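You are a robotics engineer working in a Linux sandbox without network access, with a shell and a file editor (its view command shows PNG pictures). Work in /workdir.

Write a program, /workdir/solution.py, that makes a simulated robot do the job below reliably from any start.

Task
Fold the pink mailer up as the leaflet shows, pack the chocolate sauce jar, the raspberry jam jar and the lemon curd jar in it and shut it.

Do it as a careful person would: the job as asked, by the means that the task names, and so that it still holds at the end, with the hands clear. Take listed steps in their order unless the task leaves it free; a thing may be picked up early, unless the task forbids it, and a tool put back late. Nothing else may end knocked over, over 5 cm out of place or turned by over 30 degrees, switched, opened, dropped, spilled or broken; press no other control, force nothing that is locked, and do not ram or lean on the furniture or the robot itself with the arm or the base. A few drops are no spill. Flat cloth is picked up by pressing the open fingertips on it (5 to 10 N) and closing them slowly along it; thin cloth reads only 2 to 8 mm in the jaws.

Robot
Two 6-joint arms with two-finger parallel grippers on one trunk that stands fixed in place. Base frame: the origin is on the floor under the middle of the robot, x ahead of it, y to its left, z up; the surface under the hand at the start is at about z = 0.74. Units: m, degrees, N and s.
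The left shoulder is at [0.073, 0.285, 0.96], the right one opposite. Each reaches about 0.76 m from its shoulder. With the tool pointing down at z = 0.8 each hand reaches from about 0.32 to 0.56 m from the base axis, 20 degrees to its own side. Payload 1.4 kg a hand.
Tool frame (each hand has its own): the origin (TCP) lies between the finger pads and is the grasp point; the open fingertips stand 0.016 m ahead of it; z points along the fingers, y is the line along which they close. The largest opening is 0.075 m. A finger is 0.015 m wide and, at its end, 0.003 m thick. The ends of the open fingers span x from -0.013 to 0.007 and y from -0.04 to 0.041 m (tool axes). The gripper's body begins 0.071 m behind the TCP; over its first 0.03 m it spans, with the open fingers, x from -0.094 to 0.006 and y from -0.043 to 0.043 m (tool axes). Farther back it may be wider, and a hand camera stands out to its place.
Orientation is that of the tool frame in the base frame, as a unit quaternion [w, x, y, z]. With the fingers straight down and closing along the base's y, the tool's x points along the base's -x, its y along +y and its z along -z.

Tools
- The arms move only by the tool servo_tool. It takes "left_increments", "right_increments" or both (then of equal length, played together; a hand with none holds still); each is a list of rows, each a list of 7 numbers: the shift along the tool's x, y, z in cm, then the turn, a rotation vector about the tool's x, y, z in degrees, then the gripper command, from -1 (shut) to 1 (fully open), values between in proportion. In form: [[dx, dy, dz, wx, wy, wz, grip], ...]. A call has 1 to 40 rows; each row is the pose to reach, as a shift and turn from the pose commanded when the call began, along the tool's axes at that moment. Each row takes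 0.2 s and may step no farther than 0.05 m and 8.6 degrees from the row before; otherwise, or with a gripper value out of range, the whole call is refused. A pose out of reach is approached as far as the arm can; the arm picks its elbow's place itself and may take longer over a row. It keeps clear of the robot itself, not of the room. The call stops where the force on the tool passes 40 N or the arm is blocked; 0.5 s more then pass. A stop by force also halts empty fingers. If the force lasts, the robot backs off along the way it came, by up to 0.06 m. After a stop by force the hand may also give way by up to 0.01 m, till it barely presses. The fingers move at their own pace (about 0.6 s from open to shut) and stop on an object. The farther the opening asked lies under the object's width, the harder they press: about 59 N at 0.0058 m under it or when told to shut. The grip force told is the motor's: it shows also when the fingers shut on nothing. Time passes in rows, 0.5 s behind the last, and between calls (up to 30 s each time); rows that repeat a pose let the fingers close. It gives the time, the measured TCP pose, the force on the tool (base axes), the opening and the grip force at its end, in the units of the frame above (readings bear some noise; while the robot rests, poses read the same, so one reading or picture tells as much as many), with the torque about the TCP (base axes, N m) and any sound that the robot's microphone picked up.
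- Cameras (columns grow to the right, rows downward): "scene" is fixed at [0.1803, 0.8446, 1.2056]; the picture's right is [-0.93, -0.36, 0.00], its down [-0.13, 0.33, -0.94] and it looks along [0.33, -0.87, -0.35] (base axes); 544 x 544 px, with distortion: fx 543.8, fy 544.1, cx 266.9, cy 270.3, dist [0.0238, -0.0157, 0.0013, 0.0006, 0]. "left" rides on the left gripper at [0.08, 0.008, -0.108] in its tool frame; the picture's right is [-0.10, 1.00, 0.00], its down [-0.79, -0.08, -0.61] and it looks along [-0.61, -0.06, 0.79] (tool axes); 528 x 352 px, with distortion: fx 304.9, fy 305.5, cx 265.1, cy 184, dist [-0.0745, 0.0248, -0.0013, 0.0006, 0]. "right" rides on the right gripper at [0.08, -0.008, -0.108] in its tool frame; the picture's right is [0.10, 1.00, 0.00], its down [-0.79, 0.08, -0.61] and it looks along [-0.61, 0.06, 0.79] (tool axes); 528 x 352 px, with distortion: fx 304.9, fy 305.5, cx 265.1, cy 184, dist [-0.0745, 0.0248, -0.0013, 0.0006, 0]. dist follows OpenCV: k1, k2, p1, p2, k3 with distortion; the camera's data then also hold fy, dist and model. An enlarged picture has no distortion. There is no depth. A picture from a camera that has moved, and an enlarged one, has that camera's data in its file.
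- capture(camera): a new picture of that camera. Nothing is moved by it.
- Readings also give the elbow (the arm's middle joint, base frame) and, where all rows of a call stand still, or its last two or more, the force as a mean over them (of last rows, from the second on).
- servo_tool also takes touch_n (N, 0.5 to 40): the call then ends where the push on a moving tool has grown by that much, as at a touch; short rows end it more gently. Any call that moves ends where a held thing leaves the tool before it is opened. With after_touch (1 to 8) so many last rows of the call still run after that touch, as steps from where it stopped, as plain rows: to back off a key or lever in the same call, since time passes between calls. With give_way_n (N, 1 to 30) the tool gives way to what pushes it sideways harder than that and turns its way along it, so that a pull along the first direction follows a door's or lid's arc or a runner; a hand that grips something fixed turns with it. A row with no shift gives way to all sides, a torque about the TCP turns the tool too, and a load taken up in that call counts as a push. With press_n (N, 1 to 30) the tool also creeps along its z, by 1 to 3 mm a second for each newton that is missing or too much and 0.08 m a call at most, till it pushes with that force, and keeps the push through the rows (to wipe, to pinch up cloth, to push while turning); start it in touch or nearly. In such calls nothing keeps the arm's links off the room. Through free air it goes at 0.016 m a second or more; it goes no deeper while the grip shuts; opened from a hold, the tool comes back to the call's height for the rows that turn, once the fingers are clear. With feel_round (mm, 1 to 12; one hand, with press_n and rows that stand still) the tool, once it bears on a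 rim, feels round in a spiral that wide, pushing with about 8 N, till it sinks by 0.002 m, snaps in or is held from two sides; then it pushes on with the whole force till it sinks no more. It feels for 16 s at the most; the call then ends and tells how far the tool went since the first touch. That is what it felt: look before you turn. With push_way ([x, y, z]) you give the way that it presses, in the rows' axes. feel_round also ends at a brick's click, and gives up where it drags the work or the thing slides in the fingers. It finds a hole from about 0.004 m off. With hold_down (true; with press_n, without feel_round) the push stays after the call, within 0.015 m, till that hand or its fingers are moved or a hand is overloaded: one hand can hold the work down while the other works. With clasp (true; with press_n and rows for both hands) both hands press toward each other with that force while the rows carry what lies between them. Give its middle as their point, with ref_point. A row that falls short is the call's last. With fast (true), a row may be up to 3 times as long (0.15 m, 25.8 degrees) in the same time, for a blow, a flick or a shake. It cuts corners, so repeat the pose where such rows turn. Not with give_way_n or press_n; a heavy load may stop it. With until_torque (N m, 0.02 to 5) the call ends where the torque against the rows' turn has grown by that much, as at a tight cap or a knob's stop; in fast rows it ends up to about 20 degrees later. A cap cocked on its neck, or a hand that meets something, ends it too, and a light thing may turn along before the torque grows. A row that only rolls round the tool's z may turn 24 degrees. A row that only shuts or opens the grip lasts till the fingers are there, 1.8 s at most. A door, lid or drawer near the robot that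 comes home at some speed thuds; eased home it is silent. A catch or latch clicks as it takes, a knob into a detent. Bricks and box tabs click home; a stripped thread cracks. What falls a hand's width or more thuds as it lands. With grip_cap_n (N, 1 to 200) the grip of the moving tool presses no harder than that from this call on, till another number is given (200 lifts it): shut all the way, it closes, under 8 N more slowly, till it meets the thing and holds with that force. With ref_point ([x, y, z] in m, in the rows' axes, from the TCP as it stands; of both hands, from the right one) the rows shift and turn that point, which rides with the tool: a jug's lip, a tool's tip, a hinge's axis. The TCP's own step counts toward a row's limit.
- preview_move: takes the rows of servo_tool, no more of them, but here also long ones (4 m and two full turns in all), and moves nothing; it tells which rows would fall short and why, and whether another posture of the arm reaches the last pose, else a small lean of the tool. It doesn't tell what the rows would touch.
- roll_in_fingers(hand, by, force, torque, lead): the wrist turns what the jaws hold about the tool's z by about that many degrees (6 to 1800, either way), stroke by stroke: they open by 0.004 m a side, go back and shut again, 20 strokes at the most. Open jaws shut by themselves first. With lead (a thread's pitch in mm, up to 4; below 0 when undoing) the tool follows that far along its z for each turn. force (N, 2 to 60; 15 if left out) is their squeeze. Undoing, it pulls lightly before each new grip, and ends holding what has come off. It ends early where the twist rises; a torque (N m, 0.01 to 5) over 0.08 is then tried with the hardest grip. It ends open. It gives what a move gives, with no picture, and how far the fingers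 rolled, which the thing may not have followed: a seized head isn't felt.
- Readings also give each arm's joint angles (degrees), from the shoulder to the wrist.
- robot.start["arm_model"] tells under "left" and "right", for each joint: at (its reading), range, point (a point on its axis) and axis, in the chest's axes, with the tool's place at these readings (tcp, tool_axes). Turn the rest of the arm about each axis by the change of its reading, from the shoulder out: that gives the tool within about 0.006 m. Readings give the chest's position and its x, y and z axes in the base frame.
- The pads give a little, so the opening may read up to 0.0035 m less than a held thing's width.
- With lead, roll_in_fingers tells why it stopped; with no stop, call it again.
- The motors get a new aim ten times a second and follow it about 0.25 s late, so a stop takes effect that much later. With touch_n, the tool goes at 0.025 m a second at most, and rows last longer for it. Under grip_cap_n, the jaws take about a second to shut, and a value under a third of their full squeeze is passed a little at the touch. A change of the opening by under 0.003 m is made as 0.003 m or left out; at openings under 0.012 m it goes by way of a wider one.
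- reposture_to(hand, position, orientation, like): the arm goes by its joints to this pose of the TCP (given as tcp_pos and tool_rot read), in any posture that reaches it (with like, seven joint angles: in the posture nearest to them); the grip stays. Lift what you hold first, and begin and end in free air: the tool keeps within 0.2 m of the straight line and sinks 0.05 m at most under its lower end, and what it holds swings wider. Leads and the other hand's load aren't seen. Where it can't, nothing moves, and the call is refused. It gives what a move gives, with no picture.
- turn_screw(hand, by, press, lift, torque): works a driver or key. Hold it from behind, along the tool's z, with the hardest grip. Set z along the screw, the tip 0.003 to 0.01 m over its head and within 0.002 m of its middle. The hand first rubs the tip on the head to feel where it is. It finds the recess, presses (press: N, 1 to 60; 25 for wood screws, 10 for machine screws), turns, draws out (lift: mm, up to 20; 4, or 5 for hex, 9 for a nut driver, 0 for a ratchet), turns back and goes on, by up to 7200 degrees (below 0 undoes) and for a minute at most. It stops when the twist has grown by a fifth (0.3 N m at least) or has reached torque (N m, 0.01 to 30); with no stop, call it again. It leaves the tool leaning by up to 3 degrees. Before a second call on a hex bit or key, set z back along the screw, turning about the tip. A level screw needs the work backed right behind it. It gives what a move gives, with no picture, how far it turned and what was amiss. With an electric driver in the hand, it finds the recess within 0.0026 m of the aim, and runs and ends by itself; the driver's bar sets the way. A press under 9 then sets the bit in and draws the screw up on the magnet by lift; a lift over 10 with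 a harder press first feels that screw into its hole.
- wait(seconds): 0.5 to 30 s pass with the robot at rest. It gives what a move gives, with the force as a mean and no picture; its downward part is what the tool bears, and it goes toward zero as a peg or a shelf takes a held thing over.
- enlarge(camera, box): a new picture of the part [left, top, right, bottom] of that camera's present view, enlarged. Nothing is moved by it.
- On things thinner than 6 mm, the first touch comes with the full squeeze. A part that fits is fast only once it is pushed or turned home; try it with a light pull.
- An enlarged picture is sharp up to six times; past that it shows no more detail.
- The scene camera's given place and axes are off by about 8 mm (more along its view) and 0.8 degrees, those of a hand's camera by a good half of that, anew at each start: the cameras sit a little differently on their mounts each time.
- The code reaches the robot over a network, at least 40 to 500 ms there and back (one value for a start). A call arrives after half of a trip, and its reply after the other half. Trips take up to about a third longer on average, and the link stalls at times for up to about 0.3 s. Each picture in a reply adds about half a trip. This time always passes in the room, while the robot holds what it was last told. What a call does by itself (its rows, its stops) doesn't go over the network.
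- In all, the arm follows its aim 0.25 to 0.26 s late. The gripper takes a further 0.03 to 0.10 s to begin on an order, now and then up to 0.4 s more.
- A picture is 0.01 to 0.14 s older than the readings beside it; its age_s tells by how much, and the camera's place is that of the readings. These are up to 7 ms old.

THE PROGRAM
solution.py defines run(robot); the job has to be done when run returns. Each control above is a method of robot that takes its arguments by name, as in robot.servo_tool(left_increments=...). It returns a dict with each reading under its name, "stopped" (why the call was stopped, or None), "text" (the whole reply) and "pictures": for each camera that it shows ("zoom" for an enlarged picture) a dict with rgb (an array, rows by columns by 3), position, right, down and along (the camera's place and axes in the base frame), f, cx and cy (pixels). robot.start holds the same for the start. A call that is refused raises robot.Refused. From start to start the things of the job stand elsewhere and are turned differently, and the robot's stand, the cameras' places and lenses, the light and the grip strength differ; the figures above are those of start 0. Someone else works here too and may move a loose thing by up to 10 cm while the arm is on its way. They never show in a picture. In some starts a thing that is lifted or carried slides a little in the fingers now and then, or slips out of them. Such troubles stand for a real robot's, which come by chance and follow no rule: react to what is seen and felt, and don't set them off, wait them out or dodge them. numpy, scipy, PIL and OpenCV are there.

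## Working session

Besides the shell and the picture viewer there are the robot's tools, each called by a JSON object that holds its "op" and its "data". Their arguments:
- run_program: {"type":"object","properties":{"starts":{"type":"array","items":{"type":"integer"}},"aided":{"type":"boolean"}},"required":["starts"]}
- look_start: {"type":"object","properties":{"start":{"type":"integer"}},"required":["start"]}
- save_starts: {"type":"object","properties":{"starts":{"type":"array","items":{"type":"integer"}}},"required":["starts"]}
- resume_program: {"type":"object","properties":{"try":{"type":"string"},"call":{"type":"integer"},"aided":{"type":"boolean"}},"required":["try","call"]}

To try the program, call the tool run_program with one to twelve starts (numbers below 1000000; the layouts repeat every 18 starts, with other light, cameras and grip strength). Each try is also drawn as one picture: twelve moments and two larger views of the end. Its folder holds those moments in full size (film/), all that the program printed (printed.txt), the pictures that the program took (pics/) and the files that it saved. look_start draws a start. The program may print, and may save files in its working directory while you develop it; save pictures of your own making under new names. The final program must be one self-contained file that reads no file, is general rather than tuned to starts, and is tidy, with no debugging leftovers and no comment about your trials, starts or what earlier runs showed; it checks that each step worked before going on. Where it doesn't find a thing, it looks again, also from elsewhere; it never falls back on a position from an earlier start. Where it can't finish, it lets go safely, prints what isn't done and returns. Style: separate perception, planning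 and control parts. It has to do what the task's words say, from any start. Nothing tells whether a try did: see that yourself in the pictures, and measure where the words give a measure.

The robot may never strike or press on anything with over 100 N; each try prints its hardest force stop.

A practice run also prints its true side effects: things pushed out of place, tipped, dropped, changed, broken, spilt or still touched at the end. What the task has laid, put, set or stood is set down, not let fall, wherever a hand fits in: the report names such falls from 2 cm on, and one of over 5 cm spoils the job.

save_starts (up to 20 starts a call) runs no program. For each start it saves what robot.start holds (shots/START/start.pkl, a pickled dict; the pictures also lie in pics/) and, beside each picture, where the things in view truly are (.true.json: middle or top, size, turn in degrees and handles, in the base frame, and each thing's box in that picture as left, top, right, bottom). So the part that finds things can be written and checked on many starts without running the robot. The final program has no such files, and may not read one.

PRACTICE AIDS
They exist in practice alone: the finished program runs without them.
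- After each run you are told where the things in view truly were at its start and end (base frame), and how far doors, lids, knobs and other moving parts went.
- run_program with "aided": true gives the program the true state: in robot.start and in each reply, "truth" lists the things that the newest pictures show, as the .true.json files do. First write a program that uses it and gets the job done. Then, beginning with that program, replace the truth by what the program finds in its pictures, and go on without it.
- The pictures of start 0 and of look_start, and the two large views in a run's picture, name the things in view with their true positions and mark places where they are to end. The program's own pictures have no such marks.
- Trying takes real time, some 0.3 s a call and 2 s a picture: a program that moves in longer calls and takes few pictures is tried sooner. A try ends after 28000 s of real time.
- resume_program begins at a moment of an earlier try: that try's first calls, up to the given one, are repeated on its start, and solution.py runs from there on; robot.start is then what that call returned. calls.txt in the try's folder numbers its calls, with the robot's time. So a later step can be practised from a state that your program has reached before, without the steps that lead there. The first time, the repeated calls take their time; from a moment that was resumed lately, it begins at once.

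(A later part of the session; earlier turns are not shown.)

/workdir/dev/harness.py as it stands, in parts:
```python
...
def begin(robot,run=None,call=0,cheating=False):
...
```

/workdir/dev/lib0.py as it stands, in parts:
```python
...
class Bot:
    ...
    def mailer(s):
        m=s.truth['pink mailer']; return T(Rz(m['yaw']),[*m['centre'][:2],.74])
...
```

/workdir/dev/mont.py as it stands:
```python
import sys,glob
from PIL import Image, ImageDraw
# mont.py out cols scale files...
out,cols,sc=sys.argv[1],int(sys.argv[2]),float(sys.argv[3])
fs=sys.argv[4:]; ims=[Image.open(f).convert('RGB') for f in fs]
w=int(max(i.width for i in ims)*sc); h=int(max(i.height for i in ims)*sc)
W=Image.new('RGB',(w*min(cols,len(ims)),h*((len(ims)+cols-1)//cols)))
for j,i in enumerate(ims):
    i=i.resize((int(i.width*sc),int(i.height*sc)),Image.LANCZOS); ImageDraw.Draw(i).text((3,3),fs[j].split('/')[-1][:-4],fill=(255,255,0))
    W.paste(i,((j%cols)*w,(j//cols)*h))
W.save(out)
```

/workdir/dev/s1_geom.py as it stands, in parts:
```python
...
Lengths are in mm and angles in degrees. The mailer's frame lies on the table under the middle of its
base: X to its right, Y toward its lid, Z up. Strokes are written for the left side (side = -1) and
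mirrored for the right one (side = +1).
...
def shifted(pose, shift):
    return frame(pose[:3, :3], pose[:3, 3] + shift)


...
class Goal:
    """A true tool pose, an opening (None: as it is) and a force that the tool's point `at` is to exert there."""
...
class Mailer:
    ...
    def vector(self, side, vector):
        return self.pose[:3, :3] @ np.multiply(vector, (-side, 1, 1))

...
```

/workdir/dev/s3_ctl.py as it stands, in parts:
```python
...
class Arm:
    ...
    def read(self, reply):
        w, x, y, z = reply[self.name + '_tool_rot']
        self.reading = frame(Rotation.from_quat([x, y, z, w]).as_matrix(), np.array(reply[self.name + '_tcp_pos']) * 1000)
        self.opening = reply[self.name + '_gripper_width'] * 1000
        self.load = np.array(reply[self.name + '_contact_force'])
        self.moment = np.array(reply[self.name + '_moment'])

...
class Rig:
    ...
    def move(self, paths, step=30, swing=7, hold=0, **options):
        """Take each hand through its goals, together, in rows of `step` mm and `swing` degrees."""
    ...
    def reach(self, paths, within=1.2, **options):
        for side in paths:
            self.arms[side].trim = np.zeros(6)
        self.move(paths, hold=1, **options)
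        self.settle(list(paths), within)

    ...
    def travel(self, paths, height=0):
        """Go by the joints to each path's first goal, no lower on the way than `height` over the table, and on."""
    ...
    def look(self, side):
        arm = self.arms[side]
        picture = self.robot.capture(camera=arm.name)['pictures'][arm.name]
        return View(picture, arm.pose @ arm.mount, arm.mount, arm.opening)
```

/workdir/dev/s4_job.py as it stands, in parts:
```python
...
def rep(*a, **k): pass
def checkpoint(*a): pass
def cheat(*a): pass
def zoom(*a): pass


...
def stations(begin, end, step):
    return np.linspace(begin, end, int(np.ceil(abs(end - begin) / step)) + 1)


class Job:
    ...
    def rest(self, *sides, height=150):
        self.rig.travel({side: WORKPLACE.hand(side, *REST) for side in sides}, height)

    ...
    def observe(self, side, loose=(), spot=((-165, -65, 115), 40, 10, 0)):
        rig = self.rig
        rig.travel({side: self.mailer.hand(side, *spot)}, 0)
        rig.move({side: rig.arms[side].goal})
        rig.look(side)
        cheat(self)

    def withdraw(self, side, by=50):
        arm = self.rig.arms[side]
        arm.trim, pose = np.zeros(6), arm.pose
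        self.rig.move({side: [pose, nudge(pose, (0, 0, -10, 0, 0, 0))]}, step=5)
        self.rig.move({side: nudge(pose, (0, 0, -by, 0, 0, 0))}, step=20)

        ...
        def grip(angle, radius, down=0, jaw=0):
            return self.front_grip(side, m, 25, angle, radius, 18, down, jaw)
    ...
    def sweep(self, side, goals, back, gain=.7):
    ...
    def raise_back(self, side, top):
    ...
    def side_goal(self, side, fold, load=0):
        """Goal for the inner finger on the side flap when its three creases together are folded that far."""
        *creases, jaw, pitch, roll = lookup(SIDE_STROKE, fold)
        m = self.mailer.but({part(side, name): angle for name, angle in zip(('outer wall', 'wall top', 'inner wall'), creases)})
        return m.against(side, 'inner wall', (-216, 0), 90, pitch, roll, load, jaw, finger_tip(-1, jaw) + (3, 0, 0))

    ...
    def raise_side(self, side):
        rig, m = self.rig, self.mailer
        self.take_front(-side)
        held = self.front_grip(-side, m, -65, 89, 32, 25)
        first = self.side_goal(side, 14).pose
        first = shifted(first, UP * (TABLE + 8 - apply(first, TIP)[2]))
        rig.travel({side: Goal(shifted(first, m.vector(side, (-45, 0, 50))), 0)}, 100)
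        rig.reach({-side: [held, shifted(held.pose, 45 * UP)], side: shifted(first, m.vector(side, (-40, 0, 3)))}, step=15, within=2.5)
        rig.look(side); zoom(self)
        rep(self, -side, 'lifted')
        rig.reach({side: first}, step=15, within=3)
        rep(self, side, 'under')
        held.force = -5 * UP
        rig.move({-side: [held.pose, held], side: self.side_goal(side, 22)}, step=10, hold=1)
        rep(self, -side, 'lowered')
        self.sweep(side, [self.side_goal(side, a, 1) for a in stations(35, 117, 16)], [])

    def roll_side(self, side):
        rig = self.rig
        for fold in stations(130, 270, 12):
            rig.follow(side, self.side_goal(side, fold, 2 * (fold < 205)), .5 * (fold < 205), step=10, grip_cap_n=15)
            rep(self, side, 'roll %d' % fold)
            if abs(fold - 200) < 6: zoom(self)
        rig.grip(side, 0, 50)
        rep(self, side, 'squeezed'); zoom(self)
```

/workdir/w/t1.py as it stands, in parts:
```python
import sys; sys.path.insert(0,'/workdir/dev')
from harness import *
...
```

{"op": "resume_program", "data": {"try": "036_start9", "call": 270, "aided": true}}

```text
start 9: the program ran to its end; ended at 548 s after 41 calls; force stops 0; side effects: mailer left inner is still touched; picture: runs/040_start9/film.png
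truly, at the start (base frame, m): pink mailer middle [0.32, 0.003, 0.741], turned -96.0 degrees; chocolate sauce jar middle [0.465, -0.246, 0.759], turned 82.0 degrees; pink mailer inside top [0.324, 0.003, 0.743], turned -96.0 degrees; raspberry jam jar middle [0.472, 0.331, 0.759], turned -133.0 degrees; lemon curd jar middle [0.571, -0.195, 0.759], turned -107.0 degrees; pink mailer left outer wall middle [0.333, 0.137, 0.741], turned to -0.0 degrees (shut 90.0, open 0.0); pink mailer left wall top middle [0.337, 0.172, 0.741], turned to 0.0 degrees (shut 90.0, open 0.0); pink mailer left front ear middle [0.246, 0.136, 0.741], turned to -0.0 degrees (shut 90.0, open 0.0); pink mailer left inner wall middle [0.341, 0.206, 0.741], turned to 0.0 degrees (shut 90.0, open 0.0); pink mailer left back ear middle [0.419, 0.119, 0.741], turned to 0.0 degrees (shut 90.0, open 0.0); pink mailer front wall middle [0.232, 0.012, 0.741], turned to 0.0 degrees (shut 90.0, open 0.0); pink mailer back wall middle [0.407, -0.006, 0.741], turned to -0.0 degrees (shut 90.0, open 0.0); pink mailer left lid wing middle [0.505, 0.1, 0.741], turned to 0.0 degrees (shut 90.0, open 0.0); pink mailer right inner wall middle [0.299, -0.2, 0.741], turned to 0.0 degrees (shut 90.0, open 0.0); pink mailer lid middle [0.493, -0.015, 0.741], turned to -0.0 degrees (shut 90.0, open 0.0); pink mailer right wall top middle [0.302, -0.166, 0.741], turned to 0.0 degrees (shut 90.0, open 0.0)
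truly, at the end (base frame, m): pink mailer middle [0.363, -0.009, 0.742], turned -93.0 degrees; chocolate sauce jar middle [0.485, -0.338, 0.759], turned 82.0 degrees; pink mailer inside top [0.367, -0.009, 0.743], turned -93.0 degrees; raspberry jam jar middle [0.472, 0.331, 0.759], turned -133.0 degrees; pink mailer left inner wall middle [0.375, 0.195, 0.741], turned to 0.2 degrees (shut 90.0, open 0.0); pink mailer left wall top middle [0.373, 0.161, 0.741], turned to -0.2 degrees (shut 90.0, open 0.0); pink mailer left outer wall middle [0.371, 0.126, 0.742], turned to -0.0 degrees (shut 90.0, open 0.0); pink mailer right front ear middle [0.292, -0.13, 0.771], turned to -11.5 degrees (shut 90.0, open 0.0); pink mailer left front ear middle [0.306, 0.119, 0.771], turned to -11.5 degrees (shut 90.0, open 0.0); pink mailer left back ear middle [0.435, 0.112, 0.771], turned to -10.8 degrees (shut 90.0, open 0.0); pink mailer right lid wing middle [0.423, -0.128, 0.859], turned to -0.2 degrees (shut 90.0, open 0.0); pink mailer right wall top middle [0.353, -0.179, 0.742], turned to -0.1 degrees (shut 90.0, open 0.0); pink mailer right outer wall middle [0.355, -0.144, 0.742], turned to 0.0 degrees (shut 90.0, open 0.0); pink mailer right inner wall middle [0.352, -0.213, 0.742], turned to 0.1 degrees (shut 90.0, open 0.0); pink mailer left lid wing middle [0.436, 0.102, 0.859], turned to -0.0 degrees (shut 90.0, open 0.0); pink mailer right back ear middle [0.421, -0.137, 0.771], turned to -10.8 degrees (shut 90.0, open 0.0)
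truly, parts that move: pink mailer left outer wall turns from 90 (shut) to 0 (open) degrees: -0 at the start, -0.1 to -0 on the way, -0 at the end; pink mailer left wall top turns from 90 (shut) to 0 (open) degrees: 0 at the start, -0.3 to 0 on the way, -0.2 at the end; pink mailer left front ear turns from 90 (shut) to 0 (open) degrees: -0 at the start, -27.5 to -0 on the way, -11.5 at the end; pink mailer left inner wall turns from 90 (shut) to 0 (open) degrees: 0 at the start, 0 to 0.3 on the way, 0.2 at the end; pink mailer left back ear turns from 90 (shut) to 0 (open) degrees: 0 at the start, -17.5 to 0 on the way, -10.8 at the end; pink mailer front wall turns from 90 (shut) to 0 (open) degrees: 0 at the start, 0 to 149.2 on the way, 85.6 at the end; pink mailer back wall turns from 90 (shut) to 0 (open) degrees: -0 at the start, -0 to 143.8 on the way, 82.3 at the end; pink mailer left lid wing turns from 90 (shut) to 0 (open) degrees: 0 at the start, 0 to 0 on the way, -0 at the end
```

```bash
cd /workdir && cat $(ls -d runs/*/ | tail -1)log.txt
```

```text
#276 hold l [-216    3    6] miss [ 0 -3 -1] w70/0 F [ 0  1 18] (362 -9 -93) lfe:-9 lbe:-11 front:81 back:82 lid:6 rbe:-11 rfe:-9
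#279 under r [-62 144 169] miss [ 0 -1  2] w0/41 F [0 1 0] (362 -9 -93) lfe:-9 lbe:-11 front:80 back:74 lid:6 rbe:-11 rfe:-9
#280 sweep r [-62  76 185] miss [0 0 5] w0/41 F [0 3 0] (362 -9 -93) lfe:-9 lbe:-11 front:80 back:81 lid:6 rbe:-11 rfe:-9
#282 sweep r [-62  -7 170] miss [0 2 2] w0/41 F [-1  1  1] (362 -9 -93) lfe:-9 lbe:-11 front:80 back:108 lid:6 rbe:-11 rfe:-9
#284 sweep r [-64  20  81] miss [ 2  7 -1] w0/40 F [ 0 -2  2] (362 -9 -93) lfe:-9 lbe:-11 front:80 back:113 lid:7 rbe:-11 rfe:-9
#286 sweep r [-65  30  35] miss [3 1 8] w0/40 F [0 0 2] (362 -9 -93) lfe:-9 lbe:-11 front:80 back:129 lid:5 rbe:-11 rfe:-9
#288 sweep r [-62  33  32] miss [  0 -17  -2] w0/40 F [-1  3  0] (362 -9 -94) lfe:-9 lbe:-11 front:80 back:129 lid:5 rbe:-11 rfe:-9
#290 sweep r [-60  26  26] miss [ -2 -17 -11] w0/40 F [-2  4  9] (362 -9 -94) lfe:-9 lbe:-14 front:80 back:142 lid:5 rbe:-14 rfe:-9
#291 sweep r [-60  25  26] miss [ -2 -17 -11] w0/41 F [-2  3 10] (362 -9 -94) lfe:-9 lbe:-18 front:80 back:144 lid:5 rbe:-18 rfe:-9
#292 sprung r [-61  97 189] miss [-1  1 -2] w0/41 F [0 0 0] (360 -9 -94) lfe:-9 lbe:-11 front:80 back:83 lid:6 rbe:-11 rfe:-9
== CK 296 back 168 t=528.5 (360 -9 -94) lfe:-9 lbe:-11 front:80 back:83 lid:6 rbe:-11 rfe:-9
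   believed [364.5  -8.6 -94. ] front:80 back:83 lid:6 lfe:-9 lbe:-11 rfe:-9 rbe:-11
#299 sweep r [-35 -64  45] miss [ 0 -4  0] w0/41 F [-1 -1  0] (360 -9 -94) lfe:-9 lbe:-11 front:91 back:83 lid:6 rbe:-11 rfe:-9
#301 sweep r [-35 -40  45] miss [ 0 -2  2] w0/41 F [-2 -3  0] (362 -9 -93) lfe:-9 lbe:-11 front:117 back:82 lid:6 rbe:-11 rfe:-9
#303 sweep r [-35 -25  37] miss [ 0  5 -1] w0/40 F [-1 -2  3] (363 -9 -93) lfe:-9 lbe:-11 front:136 back:82 lid:6 rbe:-11 rfe:-9
#305 sweep r [-37 -21  30] miss [  2  13 -15] w0/41 F [-2 -7 19] (363 -9 -93) lfe:-20 lbe:-11 front:146 back:82 lid:6 rbe:-11 rfe:-20
#306 sweep r [-38 -20  27] miss [  3  12 -13] w0/40 F [ -3 -10  25] (363 -9 -93) lfe:-28 lbe:-11 front:149 back:82 lid:6 rbe:-11 rfe:-28
#307 sprung r [-35 -74  42] miss [0 1 2] w0/40 F [0 1 1] (363 -9 -93) lfe:-12 lbe:-11 front:86 back:82 lid:6 rbe:-11 rfe:-12
== CK 311 front 168 t=547.9 (363 -9 -93) lfe:-12 lbe:-11 front:86 back:82 lid:6 rbe:-11 rfe:-12
   believed [367.5  -8.6 -93. ] front:86 back:82 lid:6 lfe:-12 lbe:-11 rfe:-12 rbe:-11
```

```bash
cd /workdir
python3 - <<'E'
s=open('dev/s4_job.py').read()
s=s.replace("""        self.sweep(side, [self.side_goal(side, a, 1) for a in stations(35, 117, 16)], [])

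    def roll_side(self, side):
        rig = self.rig
""","""        self.sweep(side, [self.side_goal(side, a, 1) for a in stations(35, 117, 16)], [])
        self.leave_side(side)

    def leave_side(self, side):
        self.rig.arms[side].trim = np.zeros(6)
        self.rig.move({side: [self.side_goal(side, a) for a in (100, 84, 66, 50)]}, step=12)
        rep(self, side, 'left')
        self.rig.move({side: shifted(self.rig.arms[side].goal.pose, self.mailer.vector(side, (-45, 0, 40)))})

    def roll_side(self, side):
        rig = self.rig
        first = self.side_goal(side, 50).pose
        rig.travel({side: Goal(shifted(first, self.mailer.vector(side, (-45, 0, 40))), 0)}, 0)
        rig.reach({side: first}, within=3)
        self.sweep(side, [self.side_goal(side, a, 1) for a in (70, 90, 105, 117)], [])
""")
open('dev/s4_job.py','w').write(s)
E
cat > solution.py <<'E'
import sys; sys.path.insert(0,'/workdir/dev')
from harness import *
@guarded
def run(robot):
    job=begin(robot,'039_start9',379,True); cheat(job); rig=job.rig
    job.leave_side(LEFT); job.raise_back(LEFT,100); rig.look(LEFT); checkpoint(job,'restored')
    job.roll_side(LEFT); checkpoint(job,'side rolled')
    rig.grip(LEFT,40); rep(job,LEFT,'open'); job.withdraw(LEFT,80); rig.grip(RIGHT,30); job.withdraw(RIGHT,70); job.rest(RIGHT); job.observe(LEFT); zoom(job); checkpoint(job,'left side')
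E
```

```text
(no output)
```

{"op": "resume_program", "data": {"try": "039_start9", "call": 379, "aided": true}}

```text
start 9: the program ran to its end; ended at 703 s after 48 calls; force stops 0; side effects: none; picture: runs/041_start9/film.png
truly, at the start (base frame, m): pink mailer middle [0.32, 0.003, 0.741], turned -96.0 degrees; chocolate sauce jar middle [0.465, -0.246, 0.759], turned 82.0 degrees; pink mailer inside top [0.324, 0.003, 0.743], turned -96.0 degrees; raspberry jam jar middle [0.472, 0.331, 0.759], turned -133.0 degrees; lemon curd jar middle [0.571, -0.195, 0.759], turned -107.0 degrees; pink mailer left outer wall middle [0.333, 0.137, 0.741], turned to -0.0 degrees (shut 90.0, open 0.0); pink mailer left wall top middle [0.337, 0.172, 0.741], turned to 0.0 degrees (shut 90.0, open 0.0); pink mailer left front ear middle [0.246, 0.136, 0.741], turned to -0.0 degrees (shut 90.0, open 0.0); pink mailer left inner wall middle [0.341, 0.206, 0.741], turned to 0.0 degrees (shut 90.0, open 0.0); pink mailer left back ear middle [0.419, 0.119, 0.741], turned to 0.0 degrees (shut 90.0, open 0.0); pink mailer front wall middle [0.232, 0.012, 0.741], turned to 0.0 degrees (shut 90.0, open 0.0); pink mailer back wall middle [0.407, -0.006, 0.741], turned to -0.0 degrees (shut 90.0, open 0.0); pink mailer left lid wing middle [0.505, 0.1, 0.741], turned to 0.0 degrees (shut 90.0, open 0.0); pink mailer right inner wall middle [0.299, -0.2, 0.741], turned to 0.0 degrees (shut 90.0, open 0.0); pink mailer lid middle [0.493, -0.015, 0.741], turned to -0.0 degrees (shut 90.0, open 0.0); pink mailer right wall top middle [0.302, -0.166, 0.741], turned to 0.0 degrees (shut 90.0, open 0.0)
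truly, at the end (base frame, m): pink mailer middle [0.355, -0.009, 0.741], turned -91.0 degrees; chocolate sauce jar middle [0.485, -0.338, 0.759], turned 82.0 degrees; pink mailer inside top [0.359, -0.009, 0.743], turned -91.0 degrees; raspberry jam jar middle [0.472, 0.331, 0.759], turned -133.0 degrees; lemon curd jar middle [0.555, -0.311, 0.759], turned -107.0 degrees; pink mailer left inner wall middle [0.359, 0.184, 0.785], turned to 1.2 degrees (shut 90.0, open 0.0); pink mailer left front ear middle [0.32, 0.1, 0.775], turned to 71.7 degrees (shut 90.0, open 0.0); pink mailer left wall top middle [0.358, 0.157, 0.764], turned to 18.2 degrees (shut 90.0, open 0.0); pink mailer left outer wall middle [0.358, 0.125, 0.752], turned to 19.1 degrees (shut 90.0, open 0.0); pink mailer left lid wing middle [0.427, 0.105, 0.859], turned to -0.0 degrees (shut 90.0, open 0.0); pink mailer left back ear middle [0.396, 0.101, 0.775], turned to 64.7 degrees (shut 90.0, open 0.0); pink mailer right lid wing middle [0.423, -0.125, 0.859], turned to -0.2 degrees (shut 90.0, open 0.0); pink mailer front wall middle [0.294, -0.008, 0.772], turned to 81.4 degrees (shut 90.0, open 0.0); pink mailer lid middle [0.425, -0.01, 0.859], turned to 5.9 degrees (shut 90.0, open 0.0); pink mailer right inner wall middle [0.352, -0.213, 0.742], turned to 0.4 degrees (shut 90.0, open 0.0); pink mailer right front ear middle [0.315, -0.117, 0.775], turned to 68.6 degrees (shut 90.0, open 0.0)
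truly, parts that move: pink mailer left outer wall turns from 90 (shut) to 0 (open) degrees: -0 at the start, -0 to 81.7 on the way, 19.1 at the end; pink mailer left wall top turns from 90 (shut) to 0 (open) degrees: 0 at the start, -0.4 to 42.6 on the way, 18.2 at the end; pink mailer left front ear turns from 90 (shut) to 0 (open) degrees: -0 at the start, -0 to 88.8 on the way, 71.7 at the end; pink mailer left inner wall turns from 90 (shut) to 0 (open) degrees: 0 at the start, 0 to 14.5 on the way, 1.2 at the end; pink mailer left back ear turns from 90 (shut) to 0 (open) degrees: 0 at the start, 0 to 85.8 on the way, 64.7 at the end; pink mailer front wall turns from 90 (shut) to 0 (open) degrees: 0 at the start, 0 to 91.1 on the way, 81.4 at the end; pink mailer back wall turns from 90 (shut) to 0 (open) degrees: -0 at the start, -0 to 90.6 on the way, 80.7 at the end; pink mailer left lid wing turns from 90 (shut) to 0 (open) degrees: 0 at the start, 0 to 0 on the way, -0 at the end
```

```bash
cd /workdir && cat $(ls -d runs/*/ | tail -1)log.txt | cut -c1-170; python3 dev/mont.py w/a.png 3 0.75 $(ls -d runs/*/ | tail -1)pics/*zoom.png
```

```text
#380 left l [-188    2   77] miss [1 1 2] w0/43 F [ 0 -1 -1] (362 -13 -92) low:39 lwt:18 lfe:84 lbe:70 front:89 back:68 lid:5 rbe:73 rfe:69
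#386 under l [-66 144 150] miss [ 4 20 10] w0/43 F [-1 -2  0] (362 -13 -92) low:39 lwt:18 lfe:84 lbe:70 front:89 back:68 lid:5 rbe:73 rfe:69
#387 sweep l [-64  67 180] miss [ 2  8 10] w0/43 F [-1 -2  0] (362 -13 -92) low:39 lwt:18 lfe:82 lbe:70 front:89 back:84 lid:7 rbe:73 rfe:69
#389 sweep l [-64  28 185] miss [  2 -11   2] w0/44 F [-1  4  0] (352 -7 -90) low:39 lwt:18 lfe:74 lbe:68 front:91 back:91 lid:9 rbe:73 rfe:69 tuck:-7
#390 sprung l [-73 171  77] miss [10 60 10] w0/43 F [ 0 -1  0] (353 -7 -90) low:39 lwt:18 lfe:72 lbe:68 front:90 back:83 lid:6 rbe:73 rfe:69
== CK 392 restored t=658.7 (353 -8 -91) low:39 lwt:18 lfe:72 lbe:68 front:90 back:82 lid:6 rbe:73 rfe:69
   believed [366.5 -12.6 -92. ] front:89 back:52 lid:5 lfe:89 lbe:86 low:82 lwt:34 liw:7 rfe:69 rbe:73
#396 sweep l [-152    5  102] miss [-3 -2  1] w0/43 F [ 0  1 -1] (354 -8 -91) low:10 lwt:18 lfe:72 lbe:68 front:90 back:81 lid:6 rbe:73 rfe:69
#398 sweep l [-105    2  110] miss [0 1 2] w13/0 F [-1  1 -1] (354 -8 -91) low:10 lwt:18 lfe:72 lbe:68 front:90 back:81 lid:6 rbe:73 rfe:69
#400 sweep l [-93   2 108] miss [1 1 0] w20/0 F [-1  0  0] (354 -9 -91) low:10 lwt:18 lfe:72 lbe:68 front:90 back:81 lid:6 rbe:73 rfe:69
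#401 roll 130 l [-84  -2 101] miss [-4  5  1] w29/0 F [-1 -1  0] (354 -9 -91) low:10 lwt:18 lfe:72 lbe:68 front:90 back:81 lid:6 rbe:73 rfe:69
#402 roll 141 l [-85   0  94] miss [1 3 2] w38/0 F [0 0 0] (354 -9 -91) low:10 lwt:18 lfe:72 lbe:68 front:90 back:81 lid:6 rbe:73 rfe:69
#403 roll 153 l [-85   0  87] miss [3 3 2] w45/0 F [-1  0  0] (354 -9 -91) low:10 lwt:18 lfe:72 lbe:68 front:90 back:81 lid:6 rbe:73 rfe:69
#404 roll 165 l [-84   1  79] miss [4 2 2] w48/0 F [-1 -1  0] (354 -9 -91) low:10 lwt:18 lfe:72 lbe:68 front:90 back:81 lid:6 rbe:73 rfe:69
#405 roll 176 l [-83   1  71] miss [4 1 2] w51/0 F [-2  0  0] (354 -9 -91) low:10 lwt:18 lfe:72 lbe:68 front:90 back:81 lid:6 rbe:73 rfe:69
#406 roll 188 l [-84   1  64] miss [4 2 2] w54/0 F [-1 -1  0] (354 -9 -91) low:10 lwt:18 lfe:72 lbe:68 front:90 back:81 lid:6 rbe:73 rfe:69
#407 roll 200 l [-84   1  56] miss [4 1 0] w51/0 F [0 0 1] (354 -9 -91) low:10 lwt:18 lfe:72 lbe:68 front:90 back:81 lid:6 rbe:73 rfe:69
#409 roll 211 l [-76  10  56] miss [-7 -8 -8] w48/0 F [1 0 1] (355 -9 -91) low:10 lwt:18 lfe:72 lbe:68 front:90 back:81 lid:6 rbe:73 rfe:69
#410 roll 223 l [-76   9  47] miss [-8 -7 -7] w42/0 F [0 0 1] (355 -9 -91) low:10 lwt:18 lfe:72 lbe:68 front:90 back:81 lid:6 rbe:73 rfe:69
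#411 roll 235 l [-79  10  38] miss [-9 -8 -5] w36/0 F [0 0 0] (355 -9 -91) low:10 lwt:18 lfe:72 lbe:68 front:90 back:81 lid:6 rbe:73 rfe:69
#412 roll 246 l [-83  12  35] miss [-9 -9 -7] w27/0 F [ 0 -1  0] (355 -9 -91) low:10 lwt:18 lfe:72 lbe:68 front:90 back:81 lid:6 rbe:73 rfe:69
#413 roll 258 l [-89  10  30] miss [-7 -8 -6] w18/0 F [ 0  0 -1] (355 -9 -91) low:10 lwt:18 lfe:72 lbe:68 front:90 back:81 lid:6 rbe:73 rfe:69
#414 roll 270 l [-90  11  29] miss [-9 -8 -6] w9/0 F [-1 -2  0] (355 -9 -91) low:10 lwt:18 lfe:72 lbe:68 front:90 back:81 lid:6 rbe:73 rfe:69
#415 squeezed l [-92  11  29] miss [-8 -9 -5] w0/43 F [ 0  0 -1] (355 -9 -91) low:10 lwt:18 lfe:72 lbe:68 front:90 back:81 lid:6 rbe:73 rfe:69
== CK 416 side rolled t=686.4 (355 -9 -91) low:10 lwt:18 lfe:72 lbe:68 front:90 back:81 lid:6 rbe:73 rfe:69
   believed [366.5 -12.6 -92. ] front:89 back:52 lid:5 lfe:89 lbe:86 low:82 lwt:34 liw:7 rfe:69 rbe:73
#417 open l [-91  11  29] miss [-8 -9 -5] w40/0 F [0 1 1] (355 -9 -91) low:10 lwt:18 lfe:72 lbe:65 front:90 back:81 lid:6 rbe:73 rfe:69
== CK 427 left side t=702.8 (355 -9 -91) low:19 lwt:18 lfe:72 lbe:65 front:81 back:81 lid:6 rbe:73 rfe:69
   believed [359.5  -8.6 -91. ] front:81 back:81 lid:6 lfe:72 lbe:65 low:19 lwt:18 rfe:69 rbe:73
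```

```bash
cd /workdir; ls dev; wc -l dev/*.py solution.py
```

```text
__pycache__
coll.py
harness.py
kin.py
last.sh
lib0.py
lib1.py
mont.py
old_s4_v1.py
s1_geom.py
s2_see.py
s3_ctl.py
s4_job.py
see.py
   67 dev/coll.py
   83 dev/harness.py
   39 dev/kin.py
  123 dev/lib0.py
   54 dev/lib1.py
   11 dev/mont.py
  214 dev/old_s4_v1.py
  332 dev/s1_geom.py
  253 dev/s2_see.py
  159 dev/s3_ctl.py
  361 dev/s4_job.py
  139 dev/see.py
    8 solution.py
 1843 total
```

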